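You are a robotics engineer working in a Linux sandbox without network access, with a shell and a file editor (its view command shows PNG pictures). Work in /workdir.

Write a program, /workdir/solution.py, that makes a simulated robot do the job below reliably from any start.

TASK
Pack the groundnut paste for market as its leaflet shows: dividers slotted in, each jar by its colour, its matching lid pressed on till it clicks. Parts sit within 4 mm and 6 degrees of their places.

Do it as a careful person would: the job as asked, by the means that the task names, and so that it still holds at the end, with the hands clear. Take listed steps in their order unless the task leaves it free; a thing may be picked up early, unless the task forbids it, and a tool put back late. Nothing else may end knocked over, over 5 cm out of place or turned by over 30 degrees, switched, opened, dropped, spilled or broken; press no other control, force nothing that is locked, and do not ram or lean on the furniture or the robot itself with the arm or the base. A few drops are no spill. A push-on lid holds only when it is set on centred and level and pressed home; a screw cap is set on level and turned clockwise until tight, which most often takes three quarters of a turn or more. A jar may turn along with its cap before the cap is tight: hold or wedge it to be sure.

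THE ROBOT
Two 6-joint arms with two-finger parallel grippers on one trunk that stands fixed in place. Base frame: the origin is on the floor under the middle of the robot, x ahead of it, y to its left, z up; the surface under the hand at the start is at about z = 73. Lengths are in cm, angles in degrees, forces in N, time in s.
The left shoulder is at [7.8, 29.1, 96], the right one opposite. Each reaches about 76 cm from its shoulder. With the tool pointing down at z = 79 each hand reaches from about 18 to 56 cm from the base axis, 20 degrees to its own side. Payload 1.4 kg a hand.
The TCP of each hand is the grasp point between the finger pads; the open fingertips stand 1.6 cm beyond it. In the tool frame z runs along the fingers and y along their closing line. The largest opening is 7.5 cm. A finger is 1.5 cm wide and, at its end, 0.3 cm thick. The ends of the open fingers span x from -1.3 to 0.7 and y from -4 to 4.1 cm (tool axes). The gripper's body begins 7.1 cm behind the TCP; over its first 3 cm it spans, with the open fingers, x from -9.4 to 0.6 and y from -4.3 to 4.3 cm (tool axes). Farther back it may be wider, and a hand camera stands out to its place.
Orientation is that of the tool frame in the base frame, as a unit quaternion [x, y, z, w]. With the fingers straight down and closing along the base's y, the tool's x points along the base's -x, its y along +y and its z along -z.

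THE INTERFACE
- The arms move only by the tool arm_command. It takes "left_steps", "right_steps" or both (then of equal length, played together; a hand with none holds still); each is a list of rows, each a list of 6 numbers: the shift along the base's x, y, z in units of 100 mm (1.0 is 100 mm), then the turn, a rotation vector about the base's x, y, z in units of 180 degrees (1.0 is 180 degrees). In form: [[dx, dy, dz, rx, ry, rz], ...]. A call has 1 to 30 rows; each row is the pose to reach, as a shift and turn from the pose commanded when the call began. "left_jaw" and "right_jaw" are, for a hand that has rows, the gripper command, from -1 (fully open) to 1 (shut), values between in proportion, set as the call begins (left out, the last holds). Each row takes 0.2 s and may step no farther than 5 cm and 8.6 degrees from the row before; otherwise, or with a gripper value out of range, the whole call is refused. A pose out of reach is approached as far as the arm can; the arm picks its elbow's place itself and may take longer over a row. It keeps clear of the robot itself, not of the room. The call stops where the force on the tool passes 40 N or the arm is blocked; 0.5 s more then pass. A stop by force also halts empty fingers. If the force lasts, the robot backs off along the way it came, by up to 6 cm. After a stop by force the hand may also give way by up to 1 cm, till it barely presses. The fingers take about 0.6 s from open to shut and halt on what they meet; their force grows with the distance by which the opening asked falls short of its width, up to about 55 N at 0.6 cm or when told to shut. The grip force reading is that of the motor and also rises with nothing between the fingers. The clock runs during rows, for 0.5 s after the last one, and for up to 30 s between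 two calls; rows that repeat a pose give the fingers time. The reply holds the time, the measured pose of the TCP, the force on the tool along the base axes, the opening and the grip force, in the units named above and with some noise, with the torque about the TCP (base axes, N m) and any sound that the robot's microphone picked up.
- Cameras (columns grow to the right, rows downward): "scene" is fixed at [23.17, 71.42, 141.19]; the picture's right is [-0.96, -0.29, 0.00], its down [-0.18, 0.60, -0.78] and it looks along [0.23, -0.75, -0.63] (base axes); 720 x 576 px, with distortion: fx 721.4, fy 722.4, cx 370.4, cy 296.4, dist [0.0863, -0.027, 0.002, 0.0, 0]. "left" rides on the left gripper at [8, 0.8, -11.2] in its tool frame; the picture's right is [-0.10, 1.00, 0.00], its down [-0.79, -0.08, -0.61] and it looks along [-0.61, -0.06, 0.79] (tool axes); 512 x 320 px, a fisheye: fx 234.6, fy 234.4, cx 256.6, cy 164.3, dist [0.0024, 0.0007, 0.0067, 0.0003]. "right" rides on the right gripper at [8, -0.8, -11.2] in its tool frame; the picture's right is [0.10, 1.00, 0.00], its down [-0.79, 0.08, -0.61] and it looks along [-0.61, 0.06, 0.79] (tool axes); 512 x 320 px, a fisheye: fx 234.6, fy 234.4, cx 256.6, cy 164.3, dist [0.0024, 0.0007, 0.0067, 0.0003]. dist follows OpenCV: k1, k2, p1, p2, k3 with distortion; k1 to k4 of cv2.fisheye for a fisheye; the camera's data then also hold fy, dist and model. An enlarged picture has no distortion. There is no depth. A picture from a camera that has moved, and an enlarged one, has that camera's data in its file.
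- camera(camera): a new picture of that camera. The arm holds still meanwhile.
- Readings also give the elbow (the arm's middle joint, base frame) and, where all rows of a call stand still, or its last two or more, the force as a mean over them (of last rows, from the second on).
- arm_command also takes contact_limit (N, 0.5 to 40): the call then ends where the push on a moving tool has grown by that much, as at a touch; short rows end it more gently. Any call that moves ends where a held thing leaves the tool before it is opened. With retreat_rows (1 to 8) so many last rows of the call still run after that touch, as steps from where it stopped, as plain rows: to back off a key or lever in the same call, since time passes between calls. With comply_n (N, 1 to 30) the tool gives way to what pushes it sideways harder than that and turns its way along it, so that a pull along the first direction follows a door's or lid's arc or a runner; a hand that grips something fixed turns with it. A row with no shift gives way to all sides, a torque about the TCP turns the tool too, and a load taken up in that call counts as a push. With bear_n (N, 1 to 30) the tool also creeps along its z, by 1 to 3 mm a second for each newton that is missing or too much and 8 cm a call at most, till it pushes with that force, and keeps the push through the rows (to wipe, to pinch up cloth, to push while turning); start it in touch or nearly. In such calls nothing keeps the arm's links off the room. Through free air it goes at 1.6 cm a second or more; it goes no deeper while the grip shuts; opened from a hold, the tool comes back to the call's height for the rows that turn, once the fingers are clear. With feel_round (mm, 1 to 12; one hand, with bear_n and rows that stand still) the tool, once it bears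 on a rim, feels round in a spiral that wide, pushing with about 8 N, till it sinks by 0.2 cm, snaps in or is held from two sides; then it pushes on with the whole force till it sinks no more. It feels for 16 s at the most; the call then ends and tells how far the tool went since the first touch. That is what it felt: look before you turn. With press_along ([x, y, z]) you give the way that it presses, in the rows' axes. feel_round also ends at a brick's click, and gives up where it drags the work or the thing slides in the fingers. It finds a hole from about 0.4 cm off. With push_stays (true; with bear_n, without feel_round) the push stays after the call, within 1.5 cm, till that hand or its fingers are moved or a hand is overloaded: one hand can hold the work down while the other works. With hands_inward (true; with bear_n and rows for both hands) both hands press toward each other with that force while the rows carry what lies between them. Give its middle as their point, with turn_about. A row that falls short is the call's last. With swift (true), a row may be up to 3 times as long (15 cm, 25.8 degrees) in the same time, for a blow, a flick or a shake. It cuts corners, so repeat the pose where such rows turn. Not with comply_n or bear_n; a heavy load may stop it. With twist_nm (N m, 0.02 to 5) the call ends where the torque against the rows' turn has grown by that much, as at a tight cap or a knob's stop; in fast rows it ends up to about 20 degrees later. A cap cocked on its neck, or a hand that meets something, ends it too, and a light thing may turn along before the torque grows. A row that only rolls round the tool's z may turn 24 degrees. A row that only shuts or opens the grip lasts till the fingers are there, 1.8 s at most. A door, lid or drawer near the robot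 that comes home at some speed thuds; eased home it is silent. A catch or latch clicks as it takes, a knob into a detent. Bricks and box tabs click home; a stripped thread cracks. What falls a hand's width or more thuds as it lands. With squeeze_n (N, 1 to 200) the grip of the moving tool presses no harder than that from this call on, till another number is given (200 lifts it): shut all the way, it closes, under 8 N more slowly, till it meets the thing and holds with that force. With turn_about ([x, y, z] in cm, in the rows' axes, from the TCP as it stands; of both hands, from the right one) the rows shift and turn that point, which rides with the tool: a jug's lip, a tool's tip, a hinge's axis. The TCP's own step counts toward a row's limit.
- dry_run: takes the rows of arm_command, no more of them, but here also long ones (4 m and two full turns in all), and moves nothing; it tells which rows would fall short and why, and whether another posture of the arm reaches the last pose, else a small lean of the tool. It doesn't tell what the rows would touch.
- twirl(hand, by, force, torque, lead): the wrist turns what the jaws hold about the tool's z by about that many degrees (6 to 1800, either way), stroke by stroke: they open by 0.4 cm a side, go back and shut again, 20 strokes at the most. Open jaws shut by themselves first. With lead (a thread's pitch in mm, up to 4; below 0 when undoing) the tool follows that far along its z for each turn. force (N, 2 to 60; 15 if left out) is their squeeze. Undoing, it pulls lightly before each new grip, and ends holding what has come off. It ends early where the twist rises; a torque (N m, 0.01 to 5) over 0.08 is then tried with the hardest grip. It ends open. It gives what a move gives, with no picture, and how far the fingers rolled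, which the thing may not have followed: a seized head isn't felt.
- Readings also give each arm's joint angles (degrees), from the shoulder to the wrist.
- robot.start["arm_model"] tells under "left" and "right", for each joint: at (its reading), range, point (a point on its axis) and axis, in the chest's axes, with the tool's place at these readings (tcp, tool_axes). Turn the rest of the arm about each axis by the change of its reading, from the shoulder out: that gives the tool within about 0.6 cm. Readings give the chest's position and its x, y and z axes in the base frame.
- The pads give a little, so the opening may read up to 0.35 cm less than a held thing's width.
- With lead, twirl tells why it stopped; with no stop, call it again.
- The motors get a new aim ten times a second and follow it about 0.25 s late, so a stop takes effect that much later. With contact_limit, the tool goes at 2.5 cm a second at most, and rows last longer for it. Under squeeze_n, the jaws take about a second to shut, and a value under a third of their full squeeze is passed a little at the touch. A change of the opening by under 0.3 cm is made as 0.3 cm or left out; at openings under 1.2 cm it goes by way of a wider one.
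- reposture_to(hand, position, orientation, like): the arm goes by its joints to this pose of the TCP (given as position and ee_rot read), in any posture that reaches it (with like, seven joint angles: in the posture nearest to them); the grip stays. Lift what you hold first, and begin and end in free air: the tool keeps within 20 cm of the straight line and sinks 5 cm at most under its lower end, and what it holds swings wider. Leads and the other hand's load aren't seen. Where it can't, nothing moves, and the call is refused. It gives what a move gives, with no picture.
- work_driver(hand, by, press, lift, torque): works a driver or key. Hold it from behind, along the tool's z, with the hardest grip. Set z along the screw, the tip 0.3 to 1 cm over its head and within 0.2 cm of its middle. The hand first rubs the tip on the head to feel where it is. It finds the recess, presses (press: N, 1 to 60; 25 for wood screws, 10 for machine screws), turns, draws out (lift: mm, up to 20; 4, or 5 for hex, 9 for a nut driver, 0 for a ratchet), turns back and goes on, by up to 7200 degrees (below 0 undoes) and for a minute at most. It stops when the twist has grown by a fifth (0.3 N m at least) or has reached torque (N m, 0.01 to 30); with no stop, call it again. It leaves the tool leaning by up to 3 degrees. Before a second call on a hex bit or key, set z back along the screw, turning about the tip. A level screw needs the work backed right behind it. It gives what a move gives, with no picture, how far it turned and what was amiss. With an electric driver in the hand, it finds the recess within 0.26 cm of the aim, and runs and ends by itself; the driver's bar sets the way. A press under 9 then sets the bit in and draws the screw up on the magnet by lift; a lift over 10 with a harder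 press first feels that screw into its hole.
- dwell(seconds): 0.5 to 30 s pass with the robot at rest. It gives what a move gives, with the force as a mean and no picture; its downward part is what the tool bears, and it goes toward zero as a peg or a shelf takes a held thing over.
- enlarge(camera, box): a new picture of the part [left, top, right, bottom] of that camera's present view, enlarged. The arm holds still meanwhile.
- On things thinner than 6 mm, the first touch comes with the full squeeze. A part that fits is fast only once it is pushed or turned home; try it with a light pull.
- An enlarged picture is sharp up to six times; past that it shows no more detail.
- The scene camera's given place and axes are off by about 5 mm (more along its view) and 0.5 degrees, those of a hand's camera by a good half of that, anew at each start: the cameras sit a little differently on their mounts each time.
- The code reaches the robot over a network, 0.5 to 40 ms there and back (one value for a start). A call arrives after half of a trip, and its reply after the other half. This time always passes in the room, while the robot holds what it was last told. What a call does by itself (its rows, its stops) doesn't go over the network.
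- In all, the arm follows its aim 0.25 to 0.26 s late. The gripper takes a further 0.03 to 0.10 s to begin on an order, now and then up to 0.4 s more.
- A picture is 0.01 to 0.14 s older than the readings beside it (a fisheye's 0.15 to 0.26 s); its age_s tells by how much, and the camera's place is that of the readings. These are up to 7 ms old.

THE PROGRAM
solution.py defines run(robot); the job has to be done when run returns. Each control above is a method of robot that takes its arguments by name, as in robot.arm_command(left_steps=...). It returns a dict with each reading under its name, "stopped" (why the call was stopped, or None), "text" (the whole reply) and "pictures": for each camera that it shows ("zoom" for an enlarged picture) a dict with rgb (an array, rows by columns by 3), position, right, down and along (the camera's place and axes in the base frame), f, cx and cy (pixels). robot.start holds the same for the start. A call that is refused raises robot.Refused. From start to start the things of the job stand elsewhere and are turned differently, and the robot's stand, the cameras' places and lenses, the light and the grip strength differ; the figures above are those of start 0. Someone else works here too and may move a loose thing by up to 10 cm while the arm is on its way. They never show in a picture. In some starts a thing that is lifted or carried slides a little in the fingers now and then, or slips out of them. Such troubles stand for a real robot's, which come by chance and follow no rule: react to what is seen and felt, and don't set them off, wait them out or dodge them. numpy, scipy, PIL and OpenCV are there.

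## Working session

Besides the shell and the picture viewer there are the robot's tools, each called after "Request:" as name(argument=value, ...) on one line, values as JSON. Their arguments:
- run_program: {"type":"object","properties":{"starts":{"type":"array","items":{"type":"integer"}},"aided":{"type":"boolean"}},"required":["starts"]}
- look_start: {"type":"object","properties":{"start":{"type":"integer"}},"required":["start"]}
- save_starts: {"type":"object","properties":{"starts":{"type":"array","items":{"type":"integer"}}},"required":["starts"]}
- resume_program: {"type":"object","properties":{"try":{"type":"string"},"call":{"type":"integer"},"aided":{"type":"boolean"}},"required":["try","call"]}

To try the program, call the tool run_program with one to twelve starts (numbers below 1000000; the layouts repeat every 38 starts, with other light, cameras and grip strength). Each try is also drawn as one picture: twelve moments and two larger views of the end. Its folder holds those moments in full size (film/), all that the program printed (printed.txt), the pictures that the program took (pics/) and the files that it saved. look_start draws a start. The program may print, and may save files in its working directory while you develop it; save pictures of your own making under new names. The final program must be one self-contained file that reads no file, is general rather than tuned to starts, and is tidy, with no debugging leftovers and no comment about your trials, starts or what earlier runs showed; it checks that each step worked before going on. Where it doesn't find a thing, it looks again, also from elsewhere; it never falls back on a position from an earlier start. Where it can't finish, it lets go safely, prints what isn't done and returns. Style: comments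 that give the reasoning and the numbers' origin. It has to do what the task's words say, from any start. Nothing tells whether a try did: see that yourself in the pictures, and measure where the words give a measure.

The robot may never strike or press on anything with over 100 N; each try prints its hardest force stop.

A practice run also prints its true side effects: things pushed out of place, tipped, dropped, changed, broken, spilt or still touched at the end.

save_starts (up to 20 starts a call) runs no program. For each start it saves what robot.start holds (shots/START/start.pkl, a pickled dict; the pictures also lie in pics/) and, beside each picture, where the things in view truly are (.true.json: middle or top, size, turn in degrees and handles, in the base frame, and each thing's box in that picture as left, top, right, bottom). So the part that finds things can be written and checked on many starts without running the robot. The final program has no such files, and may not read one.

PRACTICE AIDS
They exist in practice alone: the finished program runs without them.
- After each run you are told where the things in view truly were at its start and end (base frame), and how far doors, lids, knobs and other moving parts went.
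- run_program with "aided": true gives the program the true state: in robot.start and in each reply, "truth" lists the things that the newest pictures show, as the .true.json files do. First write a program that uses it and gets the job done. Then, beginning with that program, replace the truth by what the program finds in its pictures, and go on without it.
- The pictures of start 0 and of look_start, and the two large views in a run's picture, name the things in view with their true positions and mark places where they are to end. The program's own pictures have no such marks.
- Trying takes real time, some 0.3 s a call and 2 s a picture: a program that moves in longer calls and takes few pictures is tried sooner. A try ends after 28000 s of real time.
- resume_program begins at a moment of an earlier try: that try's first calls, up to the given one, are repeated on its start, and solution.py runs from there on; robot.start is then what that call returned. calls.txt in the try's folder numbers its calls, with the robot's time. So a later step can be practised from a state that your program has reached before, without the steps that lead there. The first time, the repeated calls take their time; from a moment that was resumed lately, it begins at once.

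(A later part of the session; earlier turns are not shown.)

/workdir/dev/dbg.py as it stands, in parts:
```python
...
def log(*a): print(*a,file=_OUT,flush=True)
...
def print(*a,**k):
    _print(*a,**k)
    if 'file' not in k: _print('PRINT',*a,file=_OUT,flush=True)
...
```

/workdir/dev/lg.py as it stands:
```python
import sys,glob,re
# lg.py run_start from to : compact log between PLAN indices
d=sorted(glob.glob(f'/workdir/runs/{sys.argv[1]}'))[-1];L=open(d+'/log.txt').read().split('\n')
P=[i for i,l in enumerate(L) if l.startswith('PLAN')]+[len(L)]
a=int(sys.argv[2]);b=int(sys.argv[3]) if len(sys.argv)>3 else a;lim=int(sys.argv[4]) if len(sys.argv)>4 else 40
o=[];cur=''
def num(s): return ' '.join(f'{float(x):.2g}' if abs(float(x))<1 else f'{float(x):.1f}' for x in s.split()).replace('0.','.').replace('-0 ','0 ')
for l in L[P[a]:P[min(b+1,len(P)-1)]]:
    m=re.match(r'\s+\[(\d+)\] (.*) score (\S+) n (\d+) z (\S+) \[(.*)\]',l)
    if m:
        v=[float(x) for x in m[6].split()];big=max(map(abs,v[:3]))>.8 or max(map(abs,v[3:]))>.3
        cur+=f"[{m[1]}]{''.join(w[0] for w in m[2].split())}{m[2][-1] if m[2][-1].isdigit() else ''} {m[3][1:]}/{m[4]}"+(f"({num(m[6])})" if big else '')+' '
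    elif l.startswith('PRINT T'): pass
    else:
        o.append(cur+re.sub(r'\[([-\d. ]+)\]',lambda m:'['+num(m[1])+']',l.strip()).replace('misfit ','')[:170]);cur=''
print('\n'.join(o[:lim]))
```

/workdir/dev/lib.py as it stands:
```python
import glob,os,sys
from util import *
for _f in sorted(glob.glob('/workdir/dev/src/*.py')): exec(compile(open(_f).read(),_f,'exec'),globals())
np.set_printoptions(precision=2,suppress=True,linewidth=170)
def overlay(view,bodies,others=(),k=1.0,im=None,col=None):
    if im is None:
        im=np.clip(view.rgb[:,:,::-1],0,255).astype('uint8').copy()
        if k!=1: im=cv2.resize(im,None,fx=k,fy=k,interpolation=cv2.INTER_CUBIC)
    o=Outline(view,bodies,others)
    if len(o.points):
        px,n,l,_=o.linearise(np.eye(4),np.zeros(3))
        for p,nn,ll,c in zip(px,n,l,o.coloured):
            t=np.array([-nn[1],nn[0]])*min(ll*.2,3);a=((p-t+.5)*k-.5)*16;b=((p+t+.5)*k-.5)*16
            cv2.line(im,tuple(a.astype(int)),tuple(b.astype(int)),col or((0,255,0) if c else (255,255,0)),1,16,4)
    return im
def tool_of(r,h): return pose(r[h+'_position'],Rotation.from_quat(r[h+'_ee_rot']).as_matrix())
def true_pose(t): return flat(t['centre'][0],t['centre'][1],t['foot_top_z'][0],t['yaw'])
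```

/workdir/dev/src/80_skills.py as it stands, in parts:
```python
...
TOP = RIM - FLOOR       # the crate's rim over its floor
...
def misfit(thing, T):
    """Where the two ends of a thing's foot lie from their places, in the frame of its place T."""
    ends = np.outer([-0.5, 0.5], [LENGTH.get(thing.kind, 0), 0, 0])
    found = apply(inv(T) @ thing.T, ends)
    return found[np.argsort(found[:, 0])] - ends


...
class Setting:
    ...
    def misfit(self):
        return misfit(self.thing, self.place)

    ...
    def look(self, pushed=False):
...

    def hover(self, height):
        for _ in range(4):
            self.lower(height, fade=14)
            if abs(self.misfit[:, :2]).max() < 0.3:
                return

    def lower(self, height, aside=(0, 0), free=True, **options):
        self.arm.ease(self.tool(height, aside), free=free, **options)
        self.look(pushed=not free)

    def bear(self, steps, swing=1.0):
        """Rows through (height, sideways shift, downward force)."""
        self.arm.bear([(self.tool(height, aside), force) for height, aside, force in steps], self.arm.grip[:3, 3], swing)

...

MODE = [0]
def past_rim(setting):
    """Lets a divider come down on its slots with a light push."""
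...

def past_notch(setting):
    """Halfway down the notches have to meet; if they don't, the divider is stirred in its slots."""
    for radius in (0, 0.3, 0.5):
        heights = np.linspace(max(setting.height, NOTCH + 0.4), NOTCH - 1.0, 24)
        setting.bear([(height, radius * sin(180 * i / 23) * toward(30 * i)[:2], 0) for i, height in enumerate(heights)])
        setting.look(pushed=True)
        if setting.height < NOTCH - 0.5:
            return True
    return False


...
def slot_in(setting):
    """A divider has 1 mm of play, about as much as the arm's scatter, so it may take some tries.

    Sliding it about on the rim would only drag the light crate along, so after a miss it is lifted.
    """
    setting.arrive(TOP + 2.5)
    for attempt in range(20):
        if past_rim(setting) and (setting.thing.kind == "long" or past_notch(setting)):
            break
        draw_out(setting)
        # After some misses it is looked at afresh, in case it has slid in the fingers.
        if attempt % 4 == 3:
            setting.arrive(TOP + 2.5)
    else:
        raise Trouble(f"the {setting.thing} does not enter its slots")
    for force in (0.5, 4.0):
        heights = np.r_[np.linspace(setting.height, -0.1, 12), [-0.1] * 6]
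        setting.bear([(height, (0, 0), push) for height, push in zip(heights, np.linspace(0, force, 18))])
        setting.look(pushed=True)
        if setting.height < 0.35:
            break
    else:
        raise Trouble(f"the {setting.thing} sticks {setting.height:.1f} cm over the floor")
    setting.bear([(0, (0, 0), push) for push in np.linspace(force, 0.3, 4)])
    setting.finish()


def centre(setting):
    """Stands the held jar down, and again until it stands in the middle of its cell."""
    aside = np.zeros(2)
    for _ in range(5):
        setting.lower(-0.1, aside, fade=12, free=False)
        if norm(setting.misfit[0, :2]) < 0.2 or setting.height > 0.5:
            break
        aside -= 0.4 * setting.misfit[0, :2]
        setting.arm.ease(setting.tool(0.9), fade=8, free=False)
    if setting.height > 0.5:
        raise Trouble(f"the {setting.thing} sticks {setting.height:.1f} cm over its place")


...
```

Request:
run_program(starts=[0,1,2,21,4,7], aided=true)

```text
start 0: the program crashed; ended at 937 s after 465 calls; force stops 0; side effects: none; picture: runs/026_start0/film.png
truly, at the start (base frame, cm): market crate middle [51.3, 2.2, 75.3], turned -89.0 degrees; long divider middle [37.0, 2.7, 75.6], turned -72.0 degrees; short divider middle [29.0, 0.0, 75.6], turned -72.0 degrees; short divider middle [33.0, 1.4, 75.6], turned -72.0 degrees; smooth paste jar middle [61.7, 19.0, 76.1], turned -107.0 degrees; smooth paste jar middle [51.1, 30.3, 76.1], turned 172.0 degrees; smooth paste jar middle [37.3, 16.7, 76.1], turned -86.0 degrees; crunchy paste jar middle [63.3, 27.7, 76.1], turned 46.0 degrees; crunchy paste jar middle [51.9, 17.4, 76.1], turned -91.0 degrees; crunchy paste jar middle [39.0, 26.3, 76.1], turned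 -55.0 degrees; jar lid middle [61.2, -25.3, 73.8], turned 93.0 degrees; jar lid middle [53.5, -14.3, 73.8], turned -56.0 degrees; jar lid middle [38.3, -29.6, 73.8], turned -174.0 degrees; jar lid middle [63.3, -14.6, 73.8], turned 36.0 degrees; jar lid middle [46.6, -25.4, 73.8], turned 96.0 degrees; jar lid middle [36.2, -14.7, 73.8], turned -122.0 degrees
truly, at the end (base frame, cm): market crate middle [42.3, 9.1, 75.3], turned -91.0 degrees; long divider middle [42.2, 9.1, 75.6], turned -91.0 degrees; short divider middle [42.1, 5.9, 75.6], turned -1.0 degrees; short divider middle [42.3, 12.5, 75.6], turned -1.0 degrees; smooth paste jar middle [61.7, 19.0, 76.1], turned -107.0 degrees; smooth paste jar middle [51.1, 30.3, 76.1], turned 172.0 degrees; smooth paste jar middle [32.4, 17.7, 76.1], turned -80.0 degrees; crunchy paste jar middle [63.3, 27.7, 76.1], turned 46.0 degrees; crunchy paste jar middle [51.4, 21.8, 76.1], turned -107.0 degrees; crunchy paste jar middle [39.0, 26.3, 76.1], turned -55.0 degrees; jar lid middle [61.2, -25.3, 73.8], turned 93.0 degrees; jar lid middle [53.5, -14.3, 73.8], turned -56.0 degrees; jar lid middle [38.3, -29.6, 73.8], turned -174.0 degrees; jar lid middle [63.3, -14.6, 73.8], turned 36.0 degrees; jar lid middle [46.6, -25.4, 73.8], turned 96.0 degrees; jar lid middle [36.2, -14.7, 73.8], turned -122.0 degrees
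The crate is packed.
Traceback (most recent call last):
  File "solution.py", line 1868, in run
    judge(robot)
    ~~~~~^^^^^^^
  File "solution.py", line 1859, in judge
    e=min((p-s[:3,3] for st in STEPS if st[0]==k for s in st[2]),key=norm)
ValueError: min() iterable argument is empty

start 1: the program crashed; ended at 1337 s after 671 calls; force stops 0; side effects: none; picture: runs/026_start1/film.png
truly, at the start (base frame, cm): market crate middle [51.5, -8.5, 75.3], turned -90.0 degrees; long divider middle [38.1, -6.8, 75.6], turned -104.0 degrees; short divider middle [29.9, -4.8, 75.6], turned -104.0 degrees; short divider middle [34.0, -5.8, 75.6], turned -104.0 degrees; smooth paste jar middle [56.3, 7.3, 76.1], turned -15.0 degrees; smooth paste jar middle [47.0, 16.6, 76.1], turned -83.0 degrees; smooth paste jar middle [36.6, 7.9, 76.1], turned 12.0 degrees; crunchy paste jar middle [65.2, 14.3, 76.1], turned -107.0 degrees; crunchy paste jar middle [46.9, 9.1, 76.1], turned 95.0 degrees; crunchy paste jar middle [38.3, 17.9, 76.1], turned -64.0 degrees; jar lid middle [68.7, -39.6, 73.8], turned 142.0 degrees; jar lid middle [48.1, -24.1, 73.8], turned 166.0 degrees; jar lid middle [32.3, -34.4, 73.8], turned 100.0 degrees; jar lid middle [60.2, -25.8, 73.8], turned 70.0 degrees; jar lid middle [56.2, -36.2, 73.8], turned 14.0 degrees; jar lid middle [36.0, -22.2, 73.8], turned 1.0 degrees
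truly, at the end (base frame, cm): market crate middle [39.5, -14.7, 75.3], turned -107.0 degrees; long divider middle [39.4, -14.7, 75.6], turned -107.0 degrees; short divider middle [40.5, -11.5, 75.6], turned 163.0 degrees; short divider middle [28.6, -6.0, 75.6], turned -107.0 degrees; smooth paste jar middle [56.3, 7.3, 76.1], turned -15.0 degrees; smooth paste jar middle [47.0, 16.6, 76.1], turned -83.0 degrees; smooth paste jar middle [36.6, 7.9, 76.1], turned 12.0 degrees; crunchy paste jar middle [65.2, 14.3, 76.1], turned -107.0 degrees; crunchy paste jar middle [46.9, 9.1, 76.1], turned 95.0 degrees; crunchy paste jar middle [38.3, 17.9, 76.1], turned -64.0 degrees; jar lid middle [68.7, -39.6, 73.8], turned 142.0 degrees; jar lid middle [46.3, -28.8, 73.8], turned -177.0 degrees; jar lid middle [32.3, -34.4, 73.8], turned 100.0 degrees; jar lid middle [60.2, -25.8, 73.8], turned 70.0 degrees; jar lid middle [56.2, -36.2, 73.8], turned 14.0 degrees; jar lid middle [33.4, -27.0, 73.8], turned 24.0 degrees
Trouble: the long divider does not enter its slots.
Trouble: a short divider is out of reach.
Trouble: a short divider is out of reach.
Trouble: a short divider is out of reach.
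Trouble: a short divider is out of reach.
Trouble: a short divider is out of reach.
Trouble: a short divider is out of reach.
Not finished: a short divider could not be packed.
Traceback (most recent call last):
  File "solution.py", line 1868, in run
    judge(robot)
    ~~~~~^^^^^^^
  File "solution.py", line 1859, in judge
    e=min((p-s[:3,3] for st in STEPS if st[0]==k for s in st[2]),key=norm)
ValueError: min() iterable argument is empty

start 2: the program crashed; ended at 433 s after 209 calls; force stops 0; side effects: none; picture: runs/026_start2/film.png
truly, at the start (base frame, cm): market crate middle [55.8, -10.1, 75.3], turned -89.0 degrees; long divider middle [45.2, -8.3, 75.6], turned -89.0 degrees; short divider middle [36.8, -8.4, 75.6], turned -89.0 degrees; short divider middle [41.0, -8.3, 75.6], turned -89.0 degrees; smooth paste jar middle [67.3, 6.6, 76.1], turned -162.0 degrees; smooth paste jar middle [55.5, 17.1, 76.1], turned -84.0 degrees; smooth paste jar middle [42.0, 7.7, 76.1], turned -59.0 degrees; crunchy paste jar middle [69.7, 16.1, 76.1], turned -168.0 degrees; crunchy paste jar middle [58.8, 8.0, 76.1], turned -75.0 degrees; crunchy paste jar middle [46.4, 16.7, 76.1], turned -51.0 degrees; jar lid middle [68.7, -34.7, 73.8], turned 174.0 degrees; jar lid middle [55.8, -26.2, 73.8], turned -1.0 degrees; jar lid middle [40.5, -34.0, 73.8], turned -1.0 degrees; jar lid middle [68.9, -23.6, 73.8], turned -20.0 degrees; jar lid middle [58.6, -33.9, 73.8], turned 94.0 degrees; jar lid middle [38.6, -23.2, 73.8], turned 176.0 degrees
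truly, at the end (base frame, cm): market crate middle [48.9, -11.4, 75.3], turned -90.0 degrees; long divider middle [49.0, -11.4, 75.6], turned -90.0 degrees; short divider middle [31.8, -9.0, 75.6], turned -90.0 degrees; short divider middle [36.0, -9.0, 75.6], turned -90.0 degrees; smooth paste jar middle [67.3, 6.6, 76.1], turned -162.0 degrees; smooth paste jar middle [55.5, 17.1, 76.1], turned -84.0 degrees; smooth paste jar middle [42.0, 7.7, 76.1], turned -59.0 degrees; crunchy paste jar middle [69.7, 16.1, 76.1], turned -168.0 degrees; crunchy paste jar middle [58.8, 8.0, 76.1], turned -75.0 degrees; crunchy paste jar middle [46.4, 16.7, 76.1], turned -51.0 degrees; jar lid middle [68.7, -34.7, 73.8], turned 174.0 degrees; jar lid middle [55.8, -26.2, 73.8], turned -1.0 degrees; jar lid middle [40.5, -34.0, 73.8], turned -1.0 degrees; jar lid middle [68.9, -23.6, 73.8], turned -20.0 degrees; jar lid middle [58.6, -33.9, 73.8], turned 94.0 degrees; jar lid middle [38.6, -23.2, 73.8], turned 176.0 degrees
Trouble: a short divider is out of reach.
Trouble: a short divider is out of reach.
Trouble: a short divider is out of reach.
Trouble: a short divider is out of reach.
Trouble: a short divider is out of reach.
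Trouble: a short divider is out of reach.
Not finished: a short divider could not be packed.
Traceback (most recent call last):
  File "solution.py", line 1868, in run
    judge(robot)
    ~~~~~^^^^^^^
  File "solution.py", line 1859, in judge
    e=min((p-s[:3,3] for st in STEPS if st[0]==k for s in st[2]),key=norm)
ValueError: min() iterable argument is empty

start 21: the program crashed; ended at 933 s after 458 calls; force stops 0; side effects: none; picture: runs/026_start21/film.png
truly, at the start (base frame, cm): market crate middle [45.0, 6.1, 75.3], turned -95.0 degrees; long divider middle [33.0, 4.8, 75.6], turned -91.0 degrees; short divider middle [24.6, 5.0, 75.6], turned -91.0 degrees; short divider middle [28.8, 4.9, 75.6], turned -91.0 degrees; smooth paste jar middle [53.7, 22.2, 76.1], turned -169.0 degrees; smooth paste jar middle [44.5, 31.9, 76.1], turned -85.0 degrees; smooth paste jar middle [34.4, 25.7, 76.1], turned -89.0 degrees; crunchy paste jar middle [61.9, 32.2, 76.1], turned -93.0 degrees; crunchy paste jar middle [44.0, 22.3, 76.1], turned -93.0 degrees; crunchy paste jar middle [32.8, 35.2, 76.1], turned 122.0 degrees; jar lid middle [61.0, -23.2, 73.8], turned -16.0 degrees; jar lid middle [44.4, -10.4, 73.8], turned 14.0 degrees; jar lid middle [33.7, -25.1, 73.8], turned 170.0 degrees; jar lid middle [52.3, -9.9, 73.8], turned 2.0 degrees; jar lid middle [47.7, -21.1, 73.8], turned -108.0 degrees; jar lid middle [35.8, -12.8, 73.8], turned -10.0 degrees
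truly, at the end (base frame, cm): market crate middle [35.5, 0.8, 75.3], turned -96.0 degrees; long divider middle [35.5, 0.8, 75.6], turned -96.0 degrees; short divider middle [35.1, -2.4, 75.6], turned 174.0 degrees; short divider middle [35.9, 4.2, 75.6], turned -6.0 degrees; smooth paste jar middle [53.7, 22.2, 76.1], turned -169.0 degrees; smooth paste jar middle [44.5, 31.9, 76.1], turned -85.0 degrees; smooth paste jar middle [34.4, 25.7, 76.1], turned -89.0 degrees; crunchy paste jar middle [61.9, 32.2, 76.1], turned -93.0 degrees; crunchy paste jar middle [44.0, 22.3, 76.1], turned -93.0 degrees; crunchy paste jar middle [32.8, 35.2, 76.1], turned 122.0 degrees; jar lid middle [61.0, -23.2, 73.8], turned -16.0 degrees; jar lid middle [44.5, -11.7, 73.8], turned 20.0 degrees; jar lid middle [33.7, -25.1, 73.8], turned 170.0 degrees; jar lid middle [52.3, -9.9, 73.8], turned 2.0 degrees; jar lid middle [47.7, -21.1, 73.8], turned -108.0 degrees; jar lid middle [35.8, -12.8, 73.8], turned -10.0 degrees
The crate is packed.
Traceback (most recent call last):
  File "solution.py", line 1868, in run
    judge(robot)
    ~~~~~^^^^^^^
  File "solution.py", line 1859, in judge
    e=min((p-s[:3,3] for st in STEPS if st[0]==k for s in st[2]),key=norm)
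ValueError: min() iterable argument is empty

start 4: the program crashed; ended at 993 s after 488 calls; force stops 0; side effects: none; picture: runs/026_start4/film.png
truly, at the start (base frame, cm): market crate middle [46.5, 11.5, 75.3], turned -90.0 degrees; long divider middle [34.4, 13.2, 75.6], turned -102.0 degrees; short divider middle [26.1, 14.9, 75.6], turned -102.0 degrees; short divider middle [30.2, 14.1, 75.6], turned -102.0 degrees; smooth paste jar middle [58.6, 28.1, 76.1], turned 115.0 degrees; smooth paste jar middle [44.8, 36.9, 76.1], turned -91.0 degrees; smooth paste jar middle [36.3, 29.0, 76.1], turned -64.0 degrees; crunchy paste jar middle [54.1, 36.6, 76.1], turned -106.0 degrees; crunchy paste jar middle [49.4, 28.3, 76.1], turned -14.0 degrees; crunchy paste jar middle [26.1, 28.3, 76.1], turned -68.0 degrees; jar lid middle [64.5, -18.6, 73.8], turned 176.0 degrees; jar lid middle [53.2, -9.3, 73.8], turned -47.0 degrees; jar lid middle [24.2, -10.8, 73.8], turned -23.0 degrees; jar lid middle [59.1, 2.6, 73.8], turned -121.0 degrees; jar lid middle [43.0, -11.2, 73.8], turned 36.0 degrees; jar lid middle [29.0, -2.3, 73.8], turned 78.0 degrees
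truly, at the end (base frame, cm): market crate middle [36.2, 9.2, 75.3], turned -97.0 degrees; long divider middle [36.2, 9.2, 75.6], turned -97.0 degrees; short divider middle [35.8, 6.0, 75.6], turned 173.0 degrees; short divider middle [36.6, 12.5, 75.6], turned -7.0 degrees; smooth paste jar middle [58.6, 28.1, 76.1], turned 115.0 degrees; smooth paste jar middle [44.8, 36.9, 76.1], turned -91.0 degrees; smooth paste jar middle [36.3, 29.0, 76.1], turned -64.0 degrees; crunchy paste jar middle [54.1, 36.6, 76.1], turned -106.0 degrees; crunchy paste jar middle [49.4, 28.3, 76.1], turned -14.0 degrees; crunchy paste jar middle [26.1, 28.3, 76.1], turned -68.0 degrees; jar lid middle [64.5, -18.6, 73.8], turned 176.0 degrees; jar lid middle [53.2, -9.3, 73.8], turned -47.0 degrees; jar lid middle [24.2, -10.8, 73.8], turned -23.0 degrees; jar lid middle [59.1, 2.6, 73.8], turned -121.0 degrees; jar lid middle [43.0, -11.2, 73.8], turned 36.0 degrees; jar lid middle [28.7, -3.4, 73.8], turned 79.0 degrees
The crate is packed.
Traceback (most recent call last):
  File "solution.py", line 1868, in run
    judge(robot)
    ~~~~~^^^^^^^
  File "solution.py", line 1859, in judge
    e=min((p-s[:3,3] for st in STEPS if st[0]==k for s in st[2]),key=norm)
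ValueError: min() iterable argument is empty

start 7: the program crashed; ended at 918 s after 459 calls; force stops 0; side effects: none; picture: runs/026_start7/film.png
truly, at the start (base frame, cm): market crate middle [56.2, -9.5, 75.3], turned -90.0 degrees; long divider middle [41.6, -7.7, 75.6], turned -99.0 degrees; short divider middle [33.2, -6.5, 75.6], turned -99.0 degrees; short divider middle [37.4, -7.1, 75.6], turned -99.0 degrees; smooth paste jar middle [64.2, 6.5, 76.1], turned 8.0 degrees; smooth paste jar middle [62.0, 16.4, 76.1], turned -86.0 degrees; smooth paste jar middle [44.6, 7.6, 76.1], turned -73.0 degrees; crunchy paste jar middle [71.9, 21.5, 76.1], turned 112.0 degrees; crunchy paste jar middle [55.1, 6.3, 76.1], turned -100.0 degrees; crunchy paste jar middle [36.1, 15.4, 76.1], turned -68.0 degrees; jar lid middle [63.3, -30.0, 73.8], turned -71.0 degrees; jar lid middle [53.3, -27.2, 73.8], turned -4.0 degrees; jar lid middle [45.7, -36.6, 73.8], turned -178.0 degrees; jar lid middle [68.6, -14.7, 73.8], turned -168.0 degrees; jar lid middle [55.6, -39.2, 73.8], turned -84.0 degrees; jar lid middle [42.0, -26.7, 73.8], turned 122.0 degrees
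truly, at the end (base frame, cm): market crate middle [40.3, -15.8, 75.3], turned -98.0 degrees; long divider middle [40.2, -15.7, 75.6], turned -98.0 degrees; short divider middle [39.7, -19.1, 75.6], turned 172.0 degrees; short divider middle [40.8, -12.5, 75.6], turned 172.0 degrees; smooth paste jar middle [64.2, 6.5, 76.1], turned 8.0 degrees; smooth paste jar middle [62.0, 16.4, 76.1], turned -86.0 degrees; smooth paste jar middle [44.6, 7.6, 76.1], turned -73.0 degrees; crunchy paste jar middle [71.9, 21.5, 76.1], turned 112.0 degrees; crunchy paste jar middle [55.1, 6.3, 76.1], turned -100.0 degrees; crunchy paste jar middle [36.1, 15.4, 76.1], turned -68.0 degrees; jar lid middle [63.3, -30.0, 73.8], turned -71.0 degrees; jar lid middle [53.3, -27.2, 73.8], turned -4.0 degrees; jar lid middle [45.7, -36.6, 73.8], turned -178.0 degrees; jar lid middle [68.6, -14.7, 73.8], turned -168.0 degrees; jar lid middle [55.6, -39.2, 73.8], turned -84.0 degrees; jar lid middle [41.2, -29.4, 73.8], turned 135.0 degrees
The crate is packed.
Traceback (most recent call last):
  File "solution.py", line 1868, in run
    judge(robot)
    ~~~~~^^^^^^^
  File "solution.py", line 1859, in judge
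    e=min((p-s[:3,3] for st in STEPS if st[0]==k for s in st[2]),key=norm)
ValueError: min() iterable argument is empty
```

```bash
cd /workdir/dev; cat > ab.py <<'E'
import glob,sys,numpy as np
R=[(int(f.split('start')[1].split('/')[0]),*l.split()[1:]) for f in glob.glob(f'/workdir/runs/{sys.argv[1]}_*/log.txt') for l in open(f) if l.startswith('AB')]
for k in('long','short'):
    for m in sorted({r[2] for r in R}):
        r=np.array([[x[0],*map(float,x[3:])] for x in R if x[1]==k and x[2]==m]);ok=r[:,1]>0
        print(k,m,f'{ok.sum()}/{len(r)}','h ok',np.percentile(r[ok,2],[10,50,90]).round(2),'miss',np.percentile(r[~ok,2],[10,50,90]).round(2) if (~ok).any() else '','out ok %.2f miss %.2f'%(r[ok,3].mean(),r[~ok,3].mean() if (~ok).any() else 0),'|d| %.2f'%r[:,4].mean(),{int(s):int(r[r[:,0]==s,1].sum()) for s in set(r[:,0])})
E
python3 ab.py 026; python3 lg.py 026_start1 0 0 200 | grep TRUE | sed -n '38,56p' | cut -c1-170
```

```text
long 0 18/28 h ok [2.46 2.62 2.91] miss [3.36 3.44 3.56] out ok -0.21 miss -0.01 |d| 0.24 {0: 4, 1: 1, 2: 4, 4: 2, 7: 3, 21: 4}
long 1 15/28 h ok [2.73 2.94 3.08] miss [3.32 3.49 3.53] out ok -0.04 miss -0.06 |d| 0.15 {0: 3, 1: 1, 2: 2, 4: 3, 7: 4, 21: 2}
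long 2 13/28 h ok [2.74 2.84 3.02] miss [3.35 3.48 3.74] out ok -0.17 miss -0.04 |d| 0.28 {0: 1, 1: 0, 2: 4, 4: 1, 7: 4, 21: 3}
short 0 25/36 h ok [2.5  2.76 2.89] miss [3.47 3.51 3.59] out ok -0.33 miss -0.03 |d| 0.31 {0: 6, 1: 4, 4: 5, 7: 5, 21: 5}
short 1 31/36 h ok [2.78 2.91 3.12] miss [3.44 3.52 3.7 ] out ok -0.17 miss -0.04 |d| 0.22 {0: 7, 1: 4, 4: 6, 7: 6, 21: 8}
short 2 24/36 h ok [2.79 2.95 3.15] miss [3.25 3.56 3.66] out ok -0.43 miss -0.22 |d| 0.48 {0: 7, 1: 4, 4: 3, 7: 3, 21: 7}
[75]c0 .76/492 [-.35 -.15 3.7 -.35 -.14 3.5] 0.7 TRUE [-.49 -.23 3.4] tilt 3 dz 1.0 EST [-.33 -.15 3.6] 193
[76]c0 .75/535 [77]hld .54/48 [-.23 .18 5.3 -.23 .19 5.0] 1.0 TRUE [-.41 .18 5.0] tilt 2 dz 0.8 EST [-.21 .17 5.2] 197
[78]c0 .76/492 [-.39 .09 3.5 -.39 .04 3.2] 1.0 TRUE [-.5 .07 3.1] tilt 3 dz 1.2 EST [-.36 .05 3.3] 200
[79]c0 .77/567 [80]hld .57/56 [-.05 -.34 7.4 -.05 -.26 7.3] 0.9 TRUE [-.19 -.21 7.2] tilt 2 dz 0.7 EST [-.04 -.27 7.3] 205
[81]c0 .77/567 [82]hld .62/121 [-.06 -.13 6.3 -.06 -.13 6.2] 0.5 TRUE [-.19 -.11 6.1] tilt 2 dz 0.6 EST [-.05 -.12 6.2] 208
[83]c0 .76/534 [84]hld .64/182 [-.13 -.24 4.3 -.13 -.26 4.3] 0.3 TRUE [-.29 -.22 4.2] tilt 1 dz 0.3 EST [-.13 -.24 4.3] 211
[85]c0 .77/517 [-.47 -.02 3.7 -.48 .05 3.3] 1.2 TRUE [-.7 -.05 3.3] tilt 3 dz 0.9 EST [-.44 -.01 3.5] 214
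[86]c0 .77/534 [87]hld .59/55 [-.1 -.02 4.7 -.1 .03 4.6] 0.4 TRUE [-.3 -.02 4.5] tilt 2 dz 0.6 EST [-.09 0 4.7] 219
[88]c0 .77/521 [-.43 -.03 3.6 -.43 .12 3.3] 1.1 TRUE [-.61 .06 3.3] tilt 2 dz 0.8 EST [-.4 .03 3.5] 222
[89]c0 .77/574 [90]hld .54/52 [-.36 .05 4.9 -.36 .08 4.8] 0.6 TRUE [-.51 .06 4.7] tilt 2 dz 0.5 EST [-.35 .05 4.8] 227
[91]c0 .76/552 [92]hld .61/118 [-.21 -.08 4.5 -.21 -.06 4.5] 0.2 TRUE [-.4 -.03 4.4] tilt 1 dz 0.4 EST [-.2 -.07 4.5] 230
[93]c0 .77/529 [-.52 .16 3.6 -.52 .17 3.3] 1.1 TRUE [-.62 .15 3.4] tilt 2 dz 0.6 EST [-.49 .15 3.5] 233
[94]c0 .76/539 [95]hld .61/61 [-.06 -.18 4.7 -.07 0 4.8] 0.1 TRUE [-.29 -.13 4.7] tilt 1 dz 0.3 EST [-.07 -.09 4.7] 237
[96]c0 .77/525 [-.36 -.03 3.6 -.36 .03 3.2] 1.0 TRUE [-.5 -.04 3.3] tilt 2 dz 0.7 EST [-.33 -.01 3.4] 240
[97]c0 .78/581 [98]hld .61/59 [-.18 .03 8.0 -.18 .06 8.0] 0.2 TRUE [-.31 .07 7.9] tilt 1 dz 0.4 EST [-.18 .04 8.0] 245
[99]c0 .78/575 [100]hld .63/122 [-.14 -.15 6.2 -.14 -.13 6.2] 0.2 TRUE [-.3 -.03 6.1] tilt 1 dz 0.4 EST [-.14 -.13 6.2] 248
[101]c0 .78/574 [102]hld .63/181 [-.13 -.04 4.8 -.13 -.01 4.8] 0.3 TRUE [-.31 .07 4.7] tilt 1 dz 0.3 EST [-.13 -.04 4.8] 251
[103]c0 .78/540 [-.55 .14 4.0 -.55 .25 3.6] 1.5 TRUE [-.72 .13 3.7] tilt 2 dz 0.7 EST [-.51 .17 3.8] 254
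[104]c0 .78/558 [105]hld .63/66 [.06 -.55 3.9 .06 -.52 4.1] 0.9 TRUE [-.15 -.52 3.9] tilt 1 dz 0.2 EST [.04 -.51 4.0] 258
```

```bash
cd /workdir/dev; python3 - <<'E'
s=open('src/80_skills.py').read()
i=s.index('MODE = [0]');j=s.index('def past_notch(')
s=s[:i]+'''def past_rim(setting, aside):
    """Lets a divider come down on its slots. Aiming 1 cm too low makes a push of about 2.5 N."""
    setting.hover(TOP + 0.9, aside)
    setting.bear([(height, aside, 0) for height in np.r_[np.linspace(TOP + 0.7, TOP - 1, 20), [TOP - 1] * 4]])
    setting.look(pushed=True)
    return setting.height < TOP - 0.5


'''+s[j:]
s=s.replace('''    def hover(self, height):
        for _ in range(4):
            self.lower(height, fade=14)
            if abs(self.misfit[:, :2]).max() < 0.3:''','''    def hover(self, height, aside=(0, 0)):
        for _ in range(4):
            self.lower(height, aside, fade=14)
            if abs(self.misfit[:, :2] - aside).max() < 0.3:''')
s=s.replace('''    for attempt in range(20):
        if past_rim(setting) and (setting.thing.kind == "long" or past_notch(setting)):
            break
''','''    aside = np.zeros(2)
    for attempt in range(20):
        if not past_rim(setting, aside):
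            ends = setting.misfit
            aside = 0.6 * aside - 0.25 * ends[:, :2].mean(0) + (np.clip(0.25 * (ends[0, 2] - ends[1, 2]), -0.07, 0.07), 0)
        elif setting.thing.kind == "long" or past_notch(setting):
            break
''').replace('''    Sliding it about on the rim would only drag the light crate along, so after a miss it is lifted.
''','''    Sliding it about on the rim would only drag the light crate along: after a miss it is
    lifted, and aimed a little away from where it landed and from the end that stood higher.
''')
open('src/80_skills.py','w').write(s)
E
sed -n '1,200p' reach.py | head -32
```

```text
from lib import *
class FB:
    pass
class FR:
    def __init__(s,st): s.start=st
def bench_of(s):
    b=Bench(FR(start(s)))
    for t in truth(s):
        T=true_pose(t);n=t['name']
        if 'crate' in n: b.crate=Thing('crate',T);b.things.append(b.crate)
        elif 'divider' in n: b.things.append(Thing(n.split()[0],T))
        elif 'paste jar' in n: b.things.append(Thing('jar',T,'red' if 'crunchy' in n else 'yellow'))
        elif 'lid' in n: b.things.append(Thing('lid',T,'red'))
    d=[t for t in b.things if t.kind in('long','short')];m=np.mean([t.T[:3,3] for t in d],0)
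    b.things.append(Thing('rack',flat(m[0],m[1],TABLE,yaw_of(d[0].T))))
    return b
def sig(h):
    out=''
    for n in ('left','right'):
        t=[k[1] for k in h if k[0].name==n]
        out+=f'{n[0].upper()}{min(t)}' if t else ''
    return out or '--'
if __name__=='__main__':
  for s in range(38):
    b=bench_of(s);C=b.crate.T
    o=f'{s:2d} ({C[0,3]:.0f},{C[1,3]:.0f},{yaw_of(C):.0f}) n{len(b.things)} '
    for k in ('long','short','jar','lid'):
        o+=k[0]+':'+','.join(sig(best_holds(b,t,t.T,TAKE[k])) for t in b.things if t.kind==k)+' '
    o+='| '
    t=Thing('long',C);o+=sig(best_holds(b,t,C@flat(0,0,FLOOR),1.8))+' '
    t=Thing('short',C);o+=','.join(sig(best_holds(b,t,C@flat(x,0,FLOOR,90),1.8)) for x in(-3.3,3.3))+' '
    t=Thing('lid',C,'red');o+=','.join(sig(best_holds(b,t,C@flat(x,y,FLOOR+5),6.2)) for y in (3.3,-3.3) for x in(-6.6,0,6.6))
```

```bash
cd /workdir/dev; ls; wc -l src/*.py; cat mk.sh
```

```text
ab.py
c1.py
c2.py
c3.py
cal1.pkl
cal1.py
cal2.py
cal3.py
cam0.py
d1.py
dbg.py
dbg_old.py
e0.py
e1.py
e10.py
e11.py
e12.py
e13.py
e2.py
e3.py
e4.py
e5.py
e6.py
e7.py
e8.py
e9.py
ex_base.py
ex_kin.py
fg1.py
fits.pkl
fs.py
geo1.py
geo2.py
k1.py
kin0.py
kin1.py
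lg.py
lib.py
mk.sh
o1
o2
off.py
old_skills.py
ov.py
p.py
r1.pkl
r2.pkl
reach.py
reach2.py
sh.py
sm.py
src
src_bak1
sv0.py
sv1.py
sv2.py
sv3.py
sv3b.py
sv4.py
sv5.py
t1.py
t2.py
t3.py
t4.py
t5.py
top.py
util.py
v
x_ab.py
   21 src/00_head.py
  190 src/10_geom.py
  115 src/20_shapes.py
  258 src/30_vision.py
  101 src/35_search.py
  207 src/40_arm.py
  126 src/50_world.py
  122 src/60_plan.py
  219 src/70_survey.py
  286 src/80_skills.py
  104 src/90_job.py
 1749 total
#!/bin/bash
cd /workdir/dev; cat src/*.py "$@" > ../solution.py; python3 -m py_compile ../solution.py
```

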